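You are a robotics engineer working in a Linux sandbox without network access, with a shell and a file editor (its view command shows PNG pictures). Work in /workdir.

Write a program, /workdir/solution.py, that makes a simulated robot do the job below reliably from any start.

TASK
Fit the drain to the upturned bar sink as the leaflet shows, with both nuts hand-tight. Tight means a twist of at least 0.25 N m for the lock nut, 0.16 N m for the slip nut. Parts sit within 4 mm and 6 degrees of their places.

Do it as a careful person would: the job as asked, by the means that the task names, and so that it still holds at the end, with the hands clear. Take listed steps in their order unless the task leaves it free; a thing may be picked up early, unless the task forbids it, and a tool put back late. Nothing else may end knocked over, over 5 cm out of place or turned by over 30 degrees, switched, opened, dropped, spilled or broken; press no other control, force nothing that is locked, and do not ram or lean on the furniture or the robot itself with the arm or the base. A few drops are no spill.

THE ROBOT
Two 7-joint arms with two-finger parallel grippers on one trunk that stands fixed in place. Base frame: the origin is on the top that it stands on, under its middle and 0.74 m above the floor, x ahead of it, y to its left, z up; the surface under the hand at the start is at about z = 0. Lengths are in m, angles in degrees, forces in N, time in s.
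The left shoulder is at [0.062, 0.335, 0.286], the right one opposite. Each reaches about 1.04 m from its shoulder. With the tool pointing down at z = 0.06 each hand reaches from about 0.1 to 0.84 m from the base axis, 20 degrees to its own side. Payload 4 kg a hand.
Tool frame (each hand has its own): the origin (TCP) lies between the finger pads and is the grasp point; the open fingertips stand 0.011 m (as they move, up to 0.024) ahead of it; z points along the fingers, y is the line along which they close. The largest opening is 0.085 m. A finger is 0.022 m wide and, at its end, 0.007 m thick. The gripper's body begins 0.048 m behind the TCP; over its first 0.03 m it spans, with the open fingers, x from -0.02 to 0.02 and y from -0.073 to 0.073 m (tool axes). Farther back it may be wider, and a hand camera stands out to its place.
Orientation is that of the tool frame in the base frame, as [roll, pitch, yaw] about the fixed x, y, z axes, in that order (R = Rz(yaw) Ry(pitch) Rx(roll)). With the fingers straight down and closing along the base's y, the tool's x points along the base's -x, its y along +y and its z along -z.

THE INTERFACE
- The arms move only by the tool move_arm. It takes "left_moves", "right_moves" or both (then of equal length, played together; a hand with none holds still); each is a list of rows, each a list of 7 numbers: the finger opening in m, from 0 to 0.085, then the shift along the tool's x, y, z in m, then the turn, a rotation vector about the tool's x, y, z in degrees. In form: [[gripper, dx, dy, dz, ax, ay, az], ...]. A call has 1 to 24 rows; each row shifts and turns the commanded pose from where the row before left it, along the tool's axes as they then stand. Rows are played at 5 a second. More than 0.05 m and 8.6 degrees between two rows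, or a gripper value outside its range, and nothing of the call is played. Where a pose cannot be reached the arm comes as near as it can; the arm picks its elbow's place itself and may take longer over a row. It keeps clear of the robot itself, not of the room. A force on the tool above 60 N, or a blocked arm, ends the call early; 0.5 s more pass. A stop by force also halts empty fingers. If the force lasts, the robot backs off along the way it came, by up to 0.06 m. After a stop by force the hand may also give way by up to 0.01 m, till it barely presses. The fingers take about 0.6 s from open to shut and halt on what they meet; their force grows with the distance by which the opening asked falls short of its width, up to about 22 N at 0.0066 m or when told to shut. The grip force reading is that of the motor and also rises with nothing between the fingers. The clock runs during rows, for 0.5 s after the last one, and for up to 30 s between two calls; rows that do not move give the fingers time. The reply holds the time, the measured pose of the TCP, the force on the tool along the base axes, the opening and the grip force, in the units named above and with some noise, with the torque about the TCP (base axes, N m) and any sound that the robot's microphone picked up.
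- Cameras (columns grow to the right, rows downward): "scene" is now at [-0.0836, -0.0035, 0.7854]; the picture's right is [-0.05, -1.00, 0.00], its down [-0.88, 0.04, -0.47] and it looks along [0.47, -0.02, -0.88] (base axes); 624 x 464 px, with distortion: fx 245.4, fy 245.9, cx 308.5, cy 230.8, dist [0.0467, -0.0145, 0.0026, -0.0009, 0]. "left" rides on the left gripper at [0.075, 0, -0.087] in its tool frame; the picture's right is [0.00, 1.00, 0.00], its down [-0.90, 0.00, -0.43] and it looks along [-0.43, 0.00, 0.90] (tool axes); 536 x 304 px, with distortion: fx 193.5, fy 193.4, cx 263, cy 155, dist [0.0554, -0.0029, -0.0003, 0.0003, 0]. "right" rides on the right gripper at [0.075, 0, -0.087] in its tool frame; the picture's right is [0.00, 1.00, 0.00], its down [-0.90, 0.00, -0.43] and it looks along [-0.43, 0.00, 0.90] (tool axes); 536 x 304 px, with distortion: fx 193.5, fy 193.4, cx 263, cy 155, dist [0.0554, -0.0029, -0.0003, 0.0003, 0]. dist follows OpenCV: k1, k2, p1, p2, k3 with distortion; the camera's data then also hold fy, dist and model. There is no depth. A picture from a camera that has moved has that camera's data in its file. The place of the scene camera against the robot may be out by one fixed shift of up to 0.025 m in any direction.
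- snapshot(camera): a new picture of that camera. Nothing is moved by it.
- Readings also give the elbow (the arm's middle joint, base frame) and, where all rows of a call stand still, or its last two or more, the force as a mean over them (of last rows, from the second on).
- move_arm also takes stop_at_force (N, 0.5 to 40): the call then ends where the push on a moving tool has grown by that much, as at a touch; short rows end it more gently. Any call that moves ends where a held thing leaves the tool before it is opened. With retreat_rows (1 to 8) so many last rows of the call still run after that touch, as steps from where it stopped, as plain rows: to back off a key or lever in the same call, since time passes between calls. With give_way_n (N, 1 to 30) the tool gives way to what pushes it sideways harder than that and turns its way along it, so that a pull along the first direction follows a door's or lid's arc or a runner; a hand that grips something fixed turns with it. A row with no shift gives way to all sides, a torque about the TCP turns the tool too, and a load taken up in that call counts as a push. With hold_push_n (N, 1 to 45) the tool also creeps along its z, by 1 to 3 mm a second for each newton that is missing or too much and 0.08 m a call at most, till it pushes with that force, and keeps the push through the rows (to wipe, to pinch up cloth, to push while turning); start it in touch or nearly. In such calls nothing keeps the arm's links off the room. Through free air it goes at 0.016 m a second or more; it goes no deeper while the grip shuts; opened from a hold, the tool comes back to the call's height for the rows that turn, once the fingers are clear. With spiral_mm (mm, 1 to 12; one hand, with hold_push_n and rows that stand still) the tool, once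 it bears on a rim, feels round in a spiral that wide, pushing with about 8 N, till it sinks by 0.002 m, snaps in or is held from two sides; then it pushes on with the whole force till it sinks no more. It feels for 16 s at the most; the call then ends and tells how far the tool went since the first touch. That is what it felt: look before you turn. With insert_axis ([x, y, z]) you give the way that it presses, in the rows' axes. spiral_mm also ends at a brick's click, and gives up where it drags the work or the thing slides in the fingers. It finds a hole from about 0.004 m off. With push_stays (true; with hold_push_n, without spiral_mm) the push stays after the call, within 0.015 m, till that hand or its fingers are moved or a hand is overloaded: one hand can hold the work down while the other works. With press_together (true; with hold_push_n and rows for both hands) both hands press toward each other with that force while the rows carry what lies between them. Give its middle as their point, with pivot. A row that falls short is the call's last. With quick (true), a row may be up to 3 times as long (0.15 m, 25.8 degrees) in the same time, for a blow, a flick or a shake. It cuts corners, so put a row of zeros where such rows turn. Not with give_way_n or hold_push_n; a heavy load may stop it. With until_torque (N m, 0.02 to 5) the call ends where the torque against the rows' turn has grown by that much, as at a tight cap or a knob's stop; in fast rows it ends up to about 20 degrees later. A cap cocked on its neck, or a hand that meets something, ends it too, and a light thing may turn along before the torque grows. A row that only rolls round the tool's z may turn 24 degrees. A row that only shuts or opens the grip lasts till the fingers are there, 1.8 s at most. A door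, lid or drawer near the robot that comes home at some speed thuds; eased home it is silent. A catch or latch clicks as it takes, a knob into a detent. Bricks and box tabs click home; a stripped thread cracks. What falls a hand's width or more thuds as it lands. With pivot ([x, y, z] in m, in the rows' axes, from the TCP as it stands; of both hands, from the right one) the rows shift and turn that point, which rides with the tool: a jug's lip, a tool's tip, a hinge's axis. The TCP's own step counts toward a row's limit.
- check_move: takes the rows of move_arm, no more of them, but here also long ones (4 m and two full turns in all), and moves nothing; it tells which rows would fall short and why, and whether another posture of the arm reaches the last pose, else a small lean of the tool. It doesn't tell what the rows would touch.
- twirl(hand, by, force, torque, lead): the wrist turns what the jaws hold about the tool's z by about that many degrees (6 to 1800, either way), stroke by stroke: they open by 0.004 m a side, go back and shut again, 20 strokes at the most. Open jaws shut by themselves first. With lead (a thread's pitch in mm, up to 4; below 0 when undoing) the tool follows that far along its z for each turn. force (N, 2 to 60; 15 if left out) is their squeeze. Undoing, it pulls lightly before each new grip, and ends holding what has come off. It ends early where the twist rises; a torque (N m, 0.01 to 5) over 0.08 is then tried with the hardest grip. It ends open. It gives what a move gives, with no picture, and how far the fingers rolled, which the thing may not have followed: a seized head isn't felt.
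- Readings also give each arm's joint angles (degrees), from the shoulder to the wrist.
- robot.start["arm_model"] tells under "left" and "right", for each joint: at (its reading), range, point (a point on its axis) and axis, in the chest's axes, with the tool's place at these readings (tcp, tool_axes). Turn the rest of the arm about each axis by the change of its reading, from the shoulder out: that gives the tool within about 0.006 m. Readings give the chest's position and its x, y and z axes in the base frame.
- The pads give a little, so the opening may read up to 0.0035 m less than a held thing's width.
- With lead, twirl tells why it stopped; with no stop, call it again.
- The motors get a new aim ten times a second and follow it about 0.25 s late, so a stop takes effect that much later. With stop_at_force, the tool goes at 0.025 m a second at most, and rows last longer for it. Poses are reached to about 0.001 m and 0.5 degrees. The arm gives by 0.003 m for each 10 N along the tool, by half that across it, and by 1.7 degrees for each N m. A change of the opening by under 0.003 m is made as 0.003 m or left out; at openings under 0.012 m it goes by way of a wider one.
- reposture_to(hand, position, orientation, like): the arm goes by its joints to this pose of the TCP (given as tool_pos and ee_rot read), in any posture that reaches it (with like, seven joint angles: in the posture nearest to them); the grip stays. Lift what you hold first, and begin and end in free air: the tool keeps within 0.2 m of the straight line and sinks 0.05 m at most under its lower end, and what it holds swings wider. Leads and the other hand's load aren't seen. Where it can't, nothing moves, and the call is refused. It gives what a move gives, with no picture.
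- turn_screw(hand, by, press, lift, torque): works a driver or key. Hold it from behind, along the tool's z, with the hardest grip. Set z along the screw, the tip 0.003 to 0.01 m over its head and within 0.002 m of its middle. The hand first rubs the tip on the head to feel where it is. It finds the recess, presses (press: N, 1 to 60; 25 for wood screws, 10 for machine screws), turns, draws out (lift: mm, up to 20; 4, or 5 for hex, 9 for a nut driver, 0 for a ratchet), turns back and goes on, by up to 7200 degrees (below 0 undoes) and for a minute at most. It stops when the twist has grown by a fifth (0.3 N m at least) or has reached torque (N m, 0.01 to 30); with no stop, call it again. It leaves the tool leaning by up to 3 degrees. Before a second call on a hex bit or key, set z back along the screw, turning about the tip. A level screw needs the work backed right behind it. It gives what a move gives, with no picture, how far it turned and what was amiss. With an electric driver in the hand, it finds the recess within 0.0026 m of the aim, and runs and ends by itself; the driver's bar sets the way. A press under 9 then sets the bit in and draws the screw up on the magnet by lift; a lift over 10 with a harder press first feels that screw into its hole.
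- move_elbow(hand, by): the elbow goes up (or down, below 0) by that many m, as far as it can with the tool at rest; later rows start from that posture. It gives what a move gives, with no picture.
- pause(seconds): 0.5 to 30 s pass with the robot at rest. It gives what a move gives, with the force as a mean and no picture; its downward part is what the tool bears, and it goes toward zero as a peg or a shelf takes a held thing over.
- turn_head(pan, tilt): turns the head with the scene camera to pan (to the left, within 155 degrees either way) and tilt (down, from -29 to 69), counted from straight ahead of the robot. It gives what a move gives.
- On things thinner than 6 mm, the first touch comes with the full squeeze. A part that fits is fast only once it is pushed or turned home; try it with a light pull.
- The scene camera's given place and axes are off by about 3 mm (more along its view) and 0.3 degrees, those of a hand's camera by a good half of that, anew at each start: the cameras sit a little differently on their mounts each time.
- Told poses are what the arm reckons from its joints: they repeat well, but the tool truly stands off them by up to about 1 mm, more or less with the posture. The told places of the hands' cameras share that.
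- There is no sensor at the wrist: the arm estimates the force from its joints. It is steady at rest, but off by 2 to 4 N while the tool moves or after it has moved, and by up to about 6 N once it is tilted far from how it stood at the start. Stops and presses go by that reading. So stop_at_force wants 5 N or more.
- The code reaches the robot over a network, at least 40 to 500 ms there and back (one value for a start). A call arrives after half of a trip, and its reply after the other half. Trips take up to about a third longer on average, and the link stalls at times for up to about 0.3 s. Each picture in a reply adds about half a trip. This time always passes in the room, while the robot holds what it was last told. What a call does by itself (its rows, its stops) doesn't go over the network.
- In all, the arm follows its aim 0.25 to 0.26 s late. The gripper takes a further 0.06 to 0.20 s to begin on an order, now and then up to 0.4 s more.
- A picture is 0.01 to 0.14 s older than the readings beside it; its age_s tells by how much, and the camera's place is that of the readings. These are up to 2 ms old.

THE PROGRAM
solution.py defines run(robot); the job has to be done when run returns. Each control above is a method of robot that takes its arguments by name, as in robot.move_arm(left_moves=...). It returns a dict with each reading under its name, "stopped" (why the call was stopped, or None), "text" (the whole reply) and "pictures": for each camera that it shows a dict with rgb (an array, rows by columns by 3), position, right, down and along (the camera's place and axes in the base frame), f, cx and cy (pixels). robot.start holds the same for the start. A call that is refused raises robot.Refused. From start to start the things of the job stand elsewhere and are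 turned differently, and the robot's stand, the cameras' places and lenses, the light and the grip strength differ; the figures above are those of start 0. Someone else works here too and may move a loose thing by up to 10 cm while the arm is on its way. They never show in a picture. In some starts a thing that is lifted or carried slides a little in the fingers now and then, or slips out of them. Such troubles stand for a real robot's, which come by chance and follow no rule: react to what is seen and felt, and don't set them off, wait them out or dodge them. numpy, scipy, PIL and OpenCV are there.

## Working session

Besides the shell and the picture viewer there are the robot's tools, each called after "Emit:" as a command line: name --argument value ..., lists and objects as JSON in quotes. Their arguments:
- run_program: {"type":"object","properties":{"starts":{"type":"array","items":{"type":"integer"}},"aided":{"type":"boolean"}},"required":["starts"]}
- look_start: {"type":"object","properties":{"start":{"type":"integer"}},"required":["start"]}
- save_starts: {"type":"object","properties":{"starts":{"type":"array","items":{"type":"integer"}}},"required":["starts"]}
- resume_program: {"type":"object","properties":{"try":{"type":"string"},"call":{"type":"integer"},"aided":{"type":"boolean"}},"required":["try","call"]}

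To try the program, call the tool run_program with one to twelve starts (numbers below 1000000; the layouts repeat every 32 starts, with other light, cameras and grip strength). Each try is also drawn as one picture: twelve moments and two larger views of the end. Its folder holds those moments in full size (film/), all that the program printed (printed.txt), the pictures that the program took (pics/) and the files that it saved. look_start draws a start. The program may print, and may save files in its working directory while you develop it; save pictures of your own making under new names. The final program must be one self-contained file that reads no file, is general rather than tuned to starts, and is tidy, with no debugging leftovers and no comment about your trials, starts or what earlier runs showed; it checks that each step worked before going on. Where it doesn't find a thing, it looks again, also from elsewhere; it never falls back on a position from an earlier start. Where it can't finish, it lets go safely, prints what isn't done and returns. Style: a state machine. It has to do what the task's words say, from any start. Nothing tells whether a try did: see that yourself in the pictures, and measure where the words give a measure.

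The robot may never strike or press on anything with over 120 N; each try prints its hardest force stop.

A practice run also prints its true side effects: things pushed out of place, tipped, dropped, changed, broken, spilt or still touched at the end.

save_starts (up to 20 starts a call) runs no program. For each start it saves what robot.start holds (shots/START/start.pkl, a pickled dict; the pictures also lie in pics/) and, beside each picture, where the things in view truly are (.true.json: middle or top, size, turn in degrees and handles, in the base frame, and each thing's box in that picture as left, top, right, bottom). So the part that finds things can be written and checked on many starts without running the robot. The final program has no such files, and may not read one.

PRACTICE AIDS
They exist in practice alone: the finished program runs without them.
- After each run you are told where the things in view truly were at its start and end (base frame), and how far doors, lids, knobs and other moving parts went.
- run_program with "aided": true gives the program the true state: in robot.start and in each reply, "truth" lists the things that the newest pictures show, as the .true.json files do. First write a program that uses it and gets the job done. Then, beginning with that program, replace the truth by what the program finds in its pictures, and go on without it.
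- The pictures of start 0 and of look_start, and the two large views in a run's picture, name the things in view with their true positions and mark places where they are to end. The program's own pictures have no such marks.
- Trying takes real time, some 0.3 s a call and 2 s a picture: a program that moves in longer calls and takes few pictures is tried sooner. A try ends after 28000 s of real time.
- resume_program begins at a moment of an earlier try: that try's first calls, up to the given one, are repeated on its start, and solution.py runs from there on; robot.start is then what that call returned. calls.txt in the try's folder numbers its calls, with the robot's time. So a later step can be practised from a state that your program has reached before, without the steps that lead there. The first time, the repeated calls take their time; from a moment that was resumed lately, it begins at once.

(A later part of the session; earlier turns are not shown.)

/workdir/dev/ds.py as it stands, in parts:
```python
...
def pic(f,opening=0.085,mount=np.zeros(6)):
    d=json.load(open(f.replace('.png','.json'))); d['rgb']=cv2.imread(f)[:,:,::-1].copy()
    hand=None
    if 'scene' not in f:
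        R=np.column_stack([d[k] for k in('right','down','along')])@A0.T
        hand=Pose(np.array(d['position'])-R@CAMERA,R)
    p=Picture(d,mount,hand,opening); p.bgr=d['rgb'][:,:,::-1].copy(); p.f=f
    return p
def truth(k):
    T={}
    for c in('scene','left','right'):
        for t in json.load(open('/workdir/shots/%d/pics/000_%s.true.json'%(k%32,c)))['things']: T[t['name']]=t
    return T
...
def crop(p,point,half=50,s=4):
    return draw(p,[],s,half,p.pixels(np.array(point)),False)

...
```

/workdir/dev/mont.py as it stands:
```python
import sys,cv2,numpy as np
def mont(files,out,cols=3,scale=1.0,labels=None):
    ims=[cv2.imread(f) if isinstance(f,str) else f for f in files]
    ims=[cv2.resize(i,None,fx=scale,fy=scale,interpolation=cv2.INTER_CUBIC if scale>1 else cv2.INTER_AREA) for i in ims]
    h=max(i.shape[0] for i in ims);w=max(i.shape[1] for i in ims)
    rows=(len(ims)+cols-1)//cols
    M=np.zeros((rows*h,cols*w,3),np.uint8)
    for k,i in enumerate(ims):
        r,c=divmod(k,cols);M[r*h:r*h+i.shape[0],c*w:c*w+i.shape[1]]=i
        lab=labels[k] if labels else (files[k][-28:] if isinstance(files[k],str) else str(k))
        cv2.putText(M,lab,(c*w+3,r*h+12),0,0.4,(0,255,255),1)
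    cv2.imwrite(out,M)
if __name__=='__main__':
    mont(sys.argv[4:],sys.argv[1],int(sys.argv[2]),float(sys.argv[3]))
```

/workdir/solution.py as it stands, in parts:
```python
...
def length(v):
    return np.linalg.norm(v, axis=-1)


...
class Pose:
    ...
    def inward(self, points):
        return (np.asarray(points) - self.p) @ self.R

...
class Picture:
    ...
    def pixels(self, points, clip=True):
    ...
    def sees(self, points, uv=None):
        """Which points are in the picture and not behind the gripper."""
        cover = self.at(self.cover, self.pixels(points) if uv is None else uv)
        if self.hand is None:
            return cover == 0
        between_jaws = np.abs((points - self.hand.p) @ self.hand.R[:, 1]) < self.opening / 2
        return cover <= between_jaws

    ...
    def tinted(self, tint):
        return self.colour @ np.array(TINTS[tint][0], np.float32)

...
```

Emit:
run_program --starts '[159,160,161,162,163,164,165,166,167,168]'

```text
start 159: the program ran to its end; ended at 703 s after 404 calls; force stops 0; side effects: none; picture: runs/113_start159/film.png
truly, at the start (base frame, m): rubber gasket middle [0.652, 0.43, 0.02], turned -118.0 degrees; friction ring middle [0.589, 0.309, 0.019], turned -118.0 degrees; lock shell middle [0.082, 0.118, 0.021], turned -141.0 degrees; tailpiece washer middle [0.228, -0.004, 0.006], turned 153.0 degrees; flanged tailpiece middle [0.154, -0.227, 0.038], turned 142.0 degrees; lock nut middle [0.355, -0.147, 0.005], turned -172.0 degrees; slip nut middle [0.256, -0.22, 0.008], turned -36.0 degrees; bar sink middle [0.375, 0.149, 0.097], turned -135.0 degrees
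truly, at the end (base frame, m): rubber gasket middle [0.376, 0.154, 0.129], turned -136.0 degrees; friction ring middle [0.377, 0.152, 0.131], turned -143.0 degrees; lock shell middle [0.376, 0.153, 0.153], turned -146.0 degrees; flanged tailpiece middle [0.376, 0.153, 0.233], turned 138.0 degrees; lock nut middle [0.376, 0.153, 0.178], turned 151.0 degrees; slip nut middle [0.376, 0.153, 0.193], turned 105.0 degrees; sink clip carton middle [0.262, -0.417, 0.04], turned -142.0 degrees
The drain is fitted and both nuts are tight.

start 160: the program ran to its end; ended at 863 s after 483 calls; force stops 0; side effects: none; picture: runs/113_start160/film.png
truly, at the start (base frame, m): rubber gasket middle [0.282, 0.371, 0.02], turned -98.0 degrees; friction ring middle [0.263, 0.237, 0.019], turned -98.0 degrees; lock shell middle [0.301, -0.322, 0.021], turned -14.0 degrees; tailpiece washer middle [0.188, -0.421, 0.006], turned -9.0 degrees; flanged tailpiece middle [0.102, -0.212, 0.038], turned -66.0 degrees; lock nut middle [0.64, -0.148, 0.005], turned 97.0 degrees; slip nut middle [0.558, -0.33, 0.008], turned 98.0 degrees; bar sink middle [0.36, -0.03, 0.097], turned -90.0 degrees; sink clip carton middle [0.68, -0.51, 0.04], turned -97.0 degrees; drain leaflet middle [0.484, 0.365, 0.133], turned -87.0 degrees
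truly, at the end (base frame, m): rubber gasket middle [0.355, -0.029, 0.129], turned -102.0 degrees; friction ring middle [0.355, -0.03, 0.131], turned -101.0 degrees; lock shell middle [0.356, -0.03, 0.153], turned -18.0 degrees; flanged tailpiece middle [0.356, -0.03, 0.233], turned -68.0 degrees; lock nut middle [0.356, -0.03, 0.178], turned 73.0 degrees; slip nut middle [0.356, -0.03, 0.193], turned 39.0 degrees; drain leaflet middle [0.484, 0.365, 0.133], turned -87.0 degrees; seal rest middle [0.272, 0.304, 0.009], turned -98.0 degrees
The drain is fitted and both nuts are tight.

start 161: the program ran to its end; ended at 784 s after 468 calls; force stops 0; side effects: none; picture: runs/113_start161/film.png
truly, at the start (base frame, m): rubber gasket middle [0.301, 0.352, 0.02], turned -66.0 degrees; friction ring middle [0.356, 0.228, 0.019], turned -66.0 degrees; lock shell middle [0.411, -0.294, 0.021], turned -179.0 degrees; tailpiece washer middle [0.202, -0.464, 0.006], turned -105.0 degrees; flanged tailpiece middle [0.147, -0.325, 0.038], turned 84.0 degrees; lock nut middle [0.535, -0.333, 0.005], turned -54.0 degrees; slip nut middle [0.226, -0.254, 0.008], turned 29.0 degrees; bar sink middle [0.36, -0.03, 0.097], turned -90.0 degrees; drain leaflet middle [0.652, 0.256, 0.133], turned -93.0 degrees
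truly, at the end (base frame, m): rubber gasket middle [0.362, -0.029, 0.129], turned -70.0 degrees; friction ring middle [0.362, -0.03, 0.131], turned -79.0 degrees; lock shell middle [0.362, -0.029, 0.153], turned 173.0 degrees; flanged tailpiece middle [0.361, -0.03, 0.233], turned 76.0 degrees; lock nut middle [0.362, -0.029, 0.178], turned -83.0 degrees; slip nut middle [0.362, -0.029, 0.193], turned -20.0 degrees; seal rest middle [0.328, 0.29, 0.009], turned -66.0 degrees
Setback: the lock nut slipped out of the jaws.
Setback: the tailpiece washer slipped out of the jaws.
The drain is fitted and both nuts are tight.

start 162: the program ran to its end; ended at 816 s after 459 calls; force stops 0; side effects: none; picture: runs/113_start162/film.png
truly, at the start (base frame, m): rubber gasket middle [0.258, 0.357, 0.02], turned -86.0 degrees; friction ring middle [0.268, 0.221, 0.019], turned -86.0 degrees; lock shell middle [0.049, -0.149, 0.021], turned 179.0 degrees; tailpiece washer middle [0.466, -0.374, 0.006], turned -70.0 degrees; flanged tailpiece middle [0.278, -0.488, 0.038], turned 59.0 degrees; lock nut middle [0.446, -0.503, 0.005], turned 171.0 degrees; slip nut middle [0.281, -0.26, 0.008], turned 101.0 degrees; bar sink middle [0.36, -0.03, 0.097], turned -90.0 degrees
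truly, at the end (base frame, m): rubber gasket middle [0.36, -0.029, 0.129], turned -78.0 degrees; friction ring middle [0.36, -0.029, 0.131], turned -82.0 degrees; lock shell middle [0.361, -0.029, 0.153], turned 173.0 degrees; flanged tailpiece middle [0.361, -0.029, 0.233], turned 53.0 degrees; lock nut middle [0.361, -0.029, 0.178], turned 147.0 degrees; slip nut middle [0.361, -0.029, 0.193], turned 41.0 degrees; seal rest middle [0.263, 0.289, 0.009], turned -86.0 degrees; drain leaflet middle [0.583, 0.368, 0.133], turned -86.0 degrees
The drain is fitted and both nuts are tight.

start 163: the program ran to its end; ended at 811 s after 433 calls; force stops 0; side effects: none; picture: runs/113_start163/film.png
truly, at the start (base frame, m): rubber gasket middle [0.162, 0.158, 0.02], turned -68.0 degrees; friction ring middle [0.213, 0.031, 0.019], turned -68.0 degrees; lock shell middle [0.049, -0.494, 0.021], turned 88.0 degrees; tailpiece washer middle [0.198, -0.502, 0.006], turned 17.0 degrees; flanged tailpiece middle [0.417, -0.552, 0.038], turned -87.0 degrees; lock nut middle [0.304, -0.463, 0.005], turned -70.0 degrees; slip nut middle [0.342, -0.706, 0.008], turned -178.0 degrees; bar sink middle [0.36, -0.23, 0.097], turned -90.0 degrees; drain leaflet middle [0.545, 0.183, 0.133], turned -94.0 degrees
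truly, at the end (base frame, m): rubber gasket middle [0.363, -0.233, 0.129], turned -77.0 degrees; friction ring middle [0.365, -0.233, 0.131], turned -77.0 degrees; lock shell middle [0.364, -0.233, 0.153], turned 127.0 degrees; flanged tailpiece middle [0.364, -0.232, 0.233], turned -60.0 degrees; lock nut middle [0.364, -0.233, 0.178], turned -93.0 degrees; slip nut middle [0.364, -0.233, 0.193], turned -165.0 degrees; drain leaflet middle [0.545, 0.183, 0.133], turned -94.0 degrees
The drain is fitted and both nuts are tight.

start 164: the program ran to its end; ended at 1043 s after 546 calls; force stops 0; side effects: none; picture: runs/113_start164/film.png
truly, at the start (base frame, m): rubber gasket middle [0.346, 0.305, 0.02], turned -106.0 degrees; friction ring middle [0.309, 0.174, 0.019], turned -106.0 degrees; lock shell middle [0.346, -0.557, 0.021], turned 28.0 degrees; tailpiece washer middle [0.368, -0.291, 0.006], turned -168.0 degrees; flanged tailpiece middle [0.569, -0.213, 0.038], turned 141.0 degrees; lock nut middle [0.078, -0.445, 0.005], turned -55.0 degrees; slip nut middle [0.197, -0.344, 0.008], turned -124.0 degrees; bar sink middle [0.31, -0.08, 0.097], turned -90.0 degrees
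truly, at the end (base frame, m): rubber gasket middle [0.311, -0.079, 0.129], turned -99.0 degrees; friction ring middle [0.311, -0.079, 0.131], turned -104.0 degrees; lock shell middle [0.31, -0.079, 0.153], turned 22.0 degrees; flanged tailpiece middle [0.31, -0.079, 0.233], turned 167.0 degrees; lock nut middle [0.31, -0.079, 0.178], turned -61.0 degrees; slip nut middle [0.31, -0.079, 0.193], turned -62.0 degrees; drain leaflet middle [0.611, 0.239, 0.133], turned -87.0 degrees; seal rest middle [0.327, 0.239, 0.009], turned -106.0 degrees
The drain is fitted and both nuts are tight.

start 165: the program ran to its end; ended at 825 s after 467 calls; force stops 0; side effects: none; picture: runs/113_start165/film.png
truly, at the start (base frame, m): rubber gasket middle [0.148, 0.147, 0.02], turned -73.0 degrees; friction ring middle [0.189, 0.017, 0.019], turned -73.0 degrees; lock shell middle [0.396, -0.507, 0.021], turned -4.0 degrees; tailpiece washer middle [0.284, -0.437, 0.006], turned -130.0 degrees; flanged tailpiece middle [0.499, -0.572, 0.038], turned -150.0 degrees; lock nut middle [0.353, -0.626, 0.005], turned -29.0 degrees; slip nut middle [0.163, -0.617, 0.008], turned 100.0 degrees; drain leaflet middle [0.561, 0.157, 0.133], turned -94.0 degrees; bar sink middle [0.36, -0.23, 0.097], turned -90.0 degrees
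truly, at the end (base frame, m): rubber gasket middle [0.361, -0.23, 0.129], turned -78.0 degrees; friction ring middle [0.359, -0.23, 0.131], turned 11.0 degrees; lock shell middle [0.36, -0.23, 0.153], turned 9.0 degrees; flanged tailpiece middle [0.36, -0.23, 0.233], turned -150.0 degrees; lock nut middle [0.36, -0.23, 0.178], turned -52.0 degrees; slip nut middle [0.36, -0.23, 0.193], turned -19.0 degrees; drain leaflet middle [0.561, 0.157, 0.133], turned -94.0 degrees
Setback: the left hand has no way to where it is needed.
Setback: the slip nut jams before it is down.
The drain is fitted and both nuts are tight.

start 166: the program ran to its end; ended at 908 s after 465 calls; force stops 0; side effects: none; picture: runs/113_start166/film.png
truly, at the start (base frame, m): rubber gasket middle [0.324, 0.314, 0.02], turned -95.0 degrees; friction ring middle [0.313, 0.178, 0.019], turned -95.0 degrees; lock shell middle [0.506, -0.403, 0.021], turned -179.0 degrees; tailpiece washer middle [0.207, -0.437, 0.006], turned 89.0 degrees; flanged tailpiece middle [0.401, -0.518, 0.038], turned -34.0 degrees; lock nut middle [0.144, -0.004, 0.005], turned 178.0 degrees; slip nut middle [0.077, -0.2, 0.008], turned -156.0 degrees; bar sink middle [0.36, -0.08, 0.097], turned -90.0 degrees; sink clip carton middle [0.68, -0.56, 0.04], turned -97.0 degrees
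truly, at the end (base frame, m): rubber gasket middle [0.359, -0.078, 0.129], turned -100.0 degrees; friction ring middle [0.359, -0.077, 0.131], turned 97.0 degrees; lock shell middle [0.36, -0.078, 0.153], turned 175.0 degrees; flanged tailpiece middle [0.36, -0.078, 0.233], turned 1.0 degrees; lock nut middle [0.36, -0.078, 0.178], turned 158.0 degrees; slip nut middle [0.36, -0.078, 0.193], turned -66.0 degrees; seal rest middle [0.319, 0.246, 0.009], turned -95.0 degrees; drain leaflet middle [0.591, 0.336, 0.133], turned -89.0 degrees
Setback: the friction ring slipped out of the jaws.
The drain is fitted and both nuts are tight.

start 167: the program ran to its end; ended at 925 s after 587 calls; force stops 0; side effects: none; picture: runs/113_start167/film.png
truly, at the start (base frame, m): rubber gasket middle [0.611, -0.431, 0.02], turned 137.0 degrees; friction ring middle [0.511, -0.339, 0.019], turned 137.0 degrees; lock shell middle [0.302, 0.1, 0.021], turned 107.0 degrees; flanged tailpiece middle [0.078, -0.126, 0.038], turned 55.0 degrees; lock nut middle [0.003, 0.108, 0.005], turned -31.0 degrees; slip nut middle [0.131, -0.016, 0.008], turned 176.0 degrees; bar sink middle [0.29, -0.233, 0.097], turned 135.0 degrees; drain leaflet middle [0.477, -0.626, 0.133], turned 127.0 degrees; seal rest middle [0.561, -0.385, 0.009], turned 137.0 degrees
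truly, at the end (base frame, m): rubber gasket middle [0.289, -0.234, 0.129], turned 131.0 degrees; friction ring middle [0.29, -0.232, 0.131], turned 130.0 degrees; lock shell middle [0.289, -0.233, 0.153], turned 89.0 degrees; tailpiece washer middle [0.289, -0.233, 0.196], turned 109.0 degrees; flanged tailpiece middle [0.29, -0.233, 0.233], turned 49.0 degrees; lock nut middle [0.289, -0.233, 0.178], turned -52.0 degrees; slip nut middle [0.289, -0.233, 0.193], turned -103.0 degrees; drain leaflet middle [0.477, -0.626, 0.133], turned 127.0 degrees
Setback: the right hand has no way to where it is needed.
Setback: the right hand has no way to where it is needed.
Setback: the right hand has no way to where it is needed.
Setback: the tailpiece washer slipped out of the jaws.
Setback: the tailpiece washer slipped out of the jaws.
The tailpiece washer is not in its place.
The drain is fitted and both nuts are tight.

start 168: the program ran to its end; ended at 871 s after 473 calls; force stops 0; side effects: none; picture: runs/113_start168/film.png
truly, at the start (base frame, m): rubber gasket middle [0.154, 0.144, 0.02], turned -70.0 degrees; friction ring middle [0.2, 0.016, 0.019], turned -70.0 degrees; lock shell middle [0.314, -0.555, 0.021], turned -70.0 degrees; tailpiece washer middle [0.159, -0.463, 0.006], turned 154.0 degrees; flanged tailpiece middle [0.172, -0.644, 0.038], turned 57.0 degrees; lock nut middle [0.153, -0.342, 0.005], turned 7.0 degrees; slip nut middle [0.33, -0.715, 0.008], turned 91.0 degrees; drain leaflet middle [0.638, 0.056, 0.133], turned -90.0 degrees; bar sink middle [0.36, -0.23, 0.097], turned -90.0 degrees
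truly, at the end (base frame, m): friction ring middle [0.359, -0.228, 0.131], turned 11.0 degrees; lock shell middle [0.359, -0.229, 0.153], turned -72.0 degrees; tailpiece washer middle [0.359, -0.229, 0.196], turned 153.0 degrees; flanged tailpiece middle [0.359, -0.229, 0.233], turned 57.0 degrees; lock nut middle [0.359, -0.229, 0.178], turned -9.0 degrees; slip nut middle [0.359, -0.229, 0.193], turned -59.0 degrees
The drain is fitted and both nuts are tight.
```

```bash
cd /workdir/dev; cmp ../solution.py final_v4.py && cmp ../solution.py ../runs/113_start168/solution.py && echo same
cat > w20.py <<'E'
from ds import *
ims=[];labs=[]
for s in range(149,169):
    d=glob.glob('/workdir/runs/11[23]_start%d'%s)[0]
    F=sorted(glob.glob(d+'/pics/*t.png'),key=lambda f:int(f.split('/')[-1].split('_')[0]))
    c=np.array([*truth(s)['bar sink']['centre'][:2],0.197]); got=None
    for f in F:
        p=pic(f)
        if not 0.19<length(p.camera.p-c)<0.32 or p.hand.lean>-8 or not p.sees(c[None]).all() or length(p.camera.inward(c)[:2])>0.03: continue
        u,v=p.pixels(c).astype(int); w=p.tinted('blue')[max(v-25,0):v+25,max(u-25,0):u+25]
        if (w>0.3).sum()>150: got=p
    ims.append(crop(got,c,40,3) if got else np.zeros((240,240,3),np.uint8)); labs.append('%d %s'%(s,got and got.f.split('/')[-1]))
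mont(ims,'/workdir/dev/w20.png',5,1.0,labs)
E
python3 w20.py; cd ../runs; grep -c -E "slipped|left the tool" 11[123]_start*/printed.txt | grep -v ':0'; cat 11[123]_start*/printed.txt | sort | uniq -c
```

```text
same
111_start140/printed.txt:2
111_start145/printed.txt:1
111_start147/printed.txt:2
111_start148/printed.txt:2
112_start152/printed.txt:1
112_start154/printed.txt:1
112_start156/printed.txt:2
113_start161/printed.txt:2
113_start166/printed.txt:1
113_start167/printed.txt:2
      4 Setback: the friction ring slipped out of the jaws.
      1 Setback: the left arm was stopped: stopped in row 3 (left hand): the held thing left the tool; the commanded pose is now the measured one.
      1 Setback: the left hand has no way to where it is needed.
      3 Setback: the lock nut slipped out of the jaws.
      3 Setback: the right hand has no way to where it is needed.
      1 Setback: the sink does not show under the hand.
      1 Setback: the slip nut jams before it is down.
      2 Setback: the slip nut slipped out of the jaws.
      2 Setback: the tailpiece slipped out of the jaws.
      4 Setback: the tailpiece washer slipped out of the jaws.
     32 The drain is fitted and both nuts are tight.
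      2 The rubber gasket is not in its place.
      1 The tailpiece washer is not in its place.
```

View /workdir/dev/w20.png

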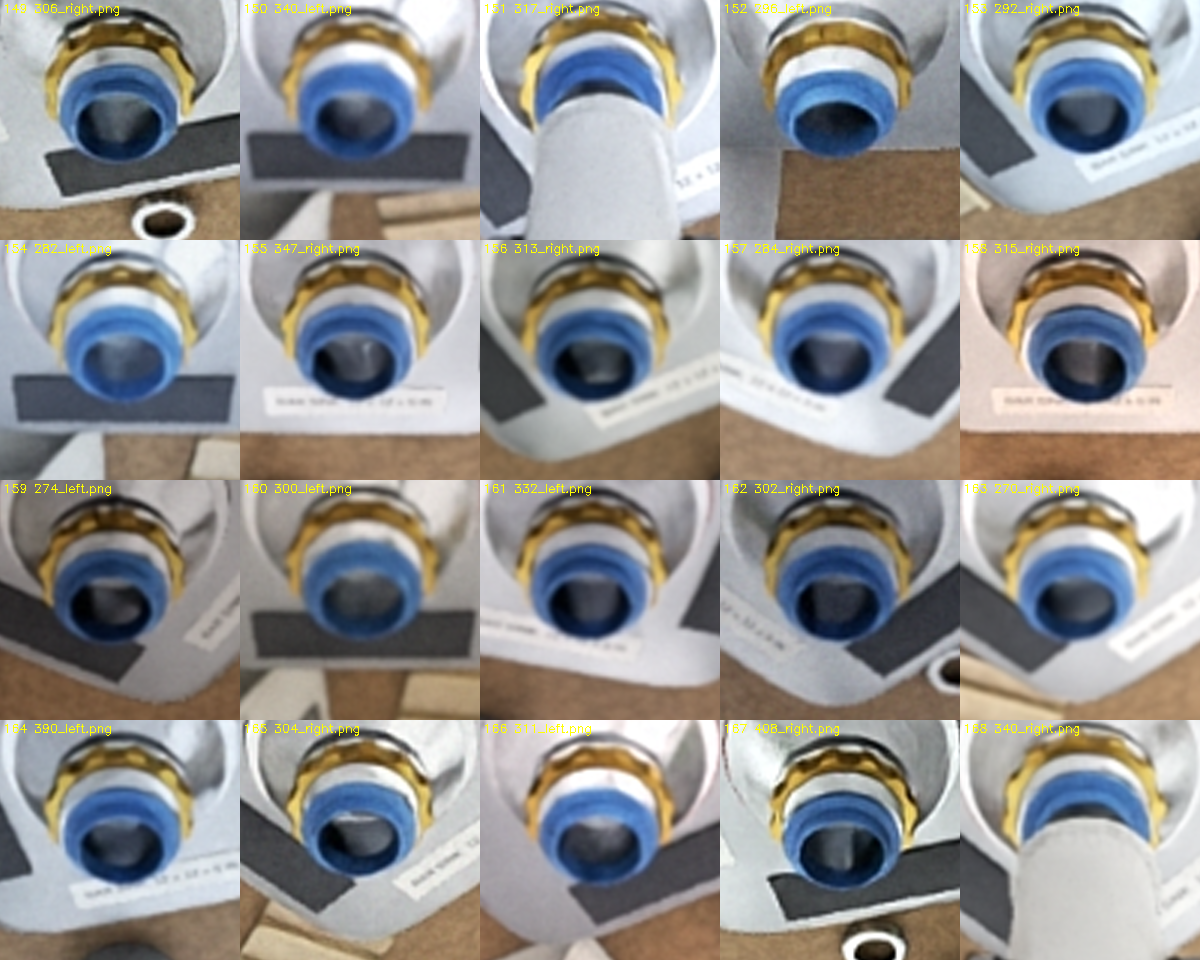

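View /workdir/runs/113_start165/film.png

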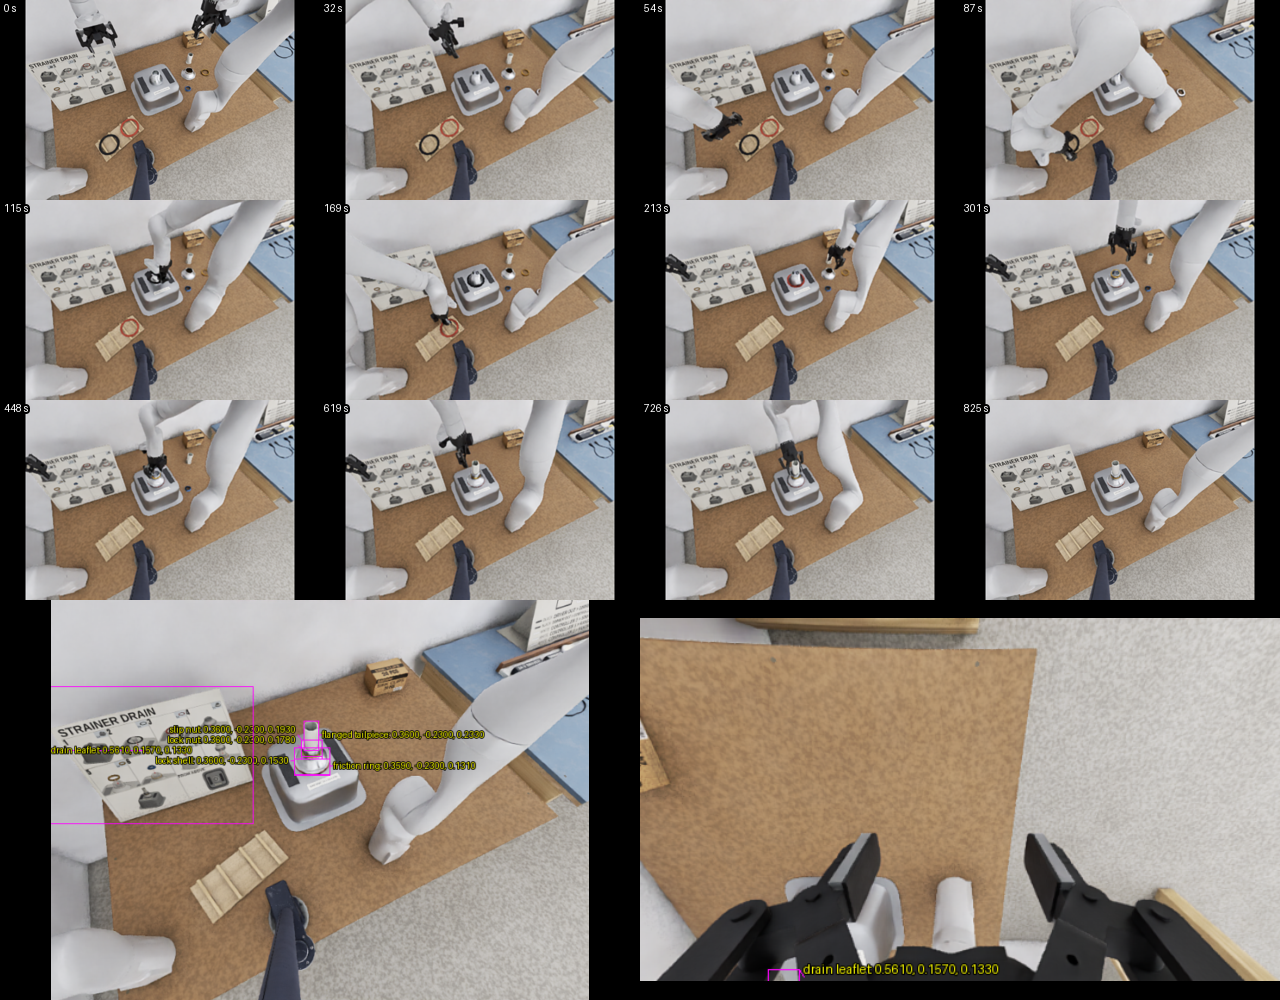

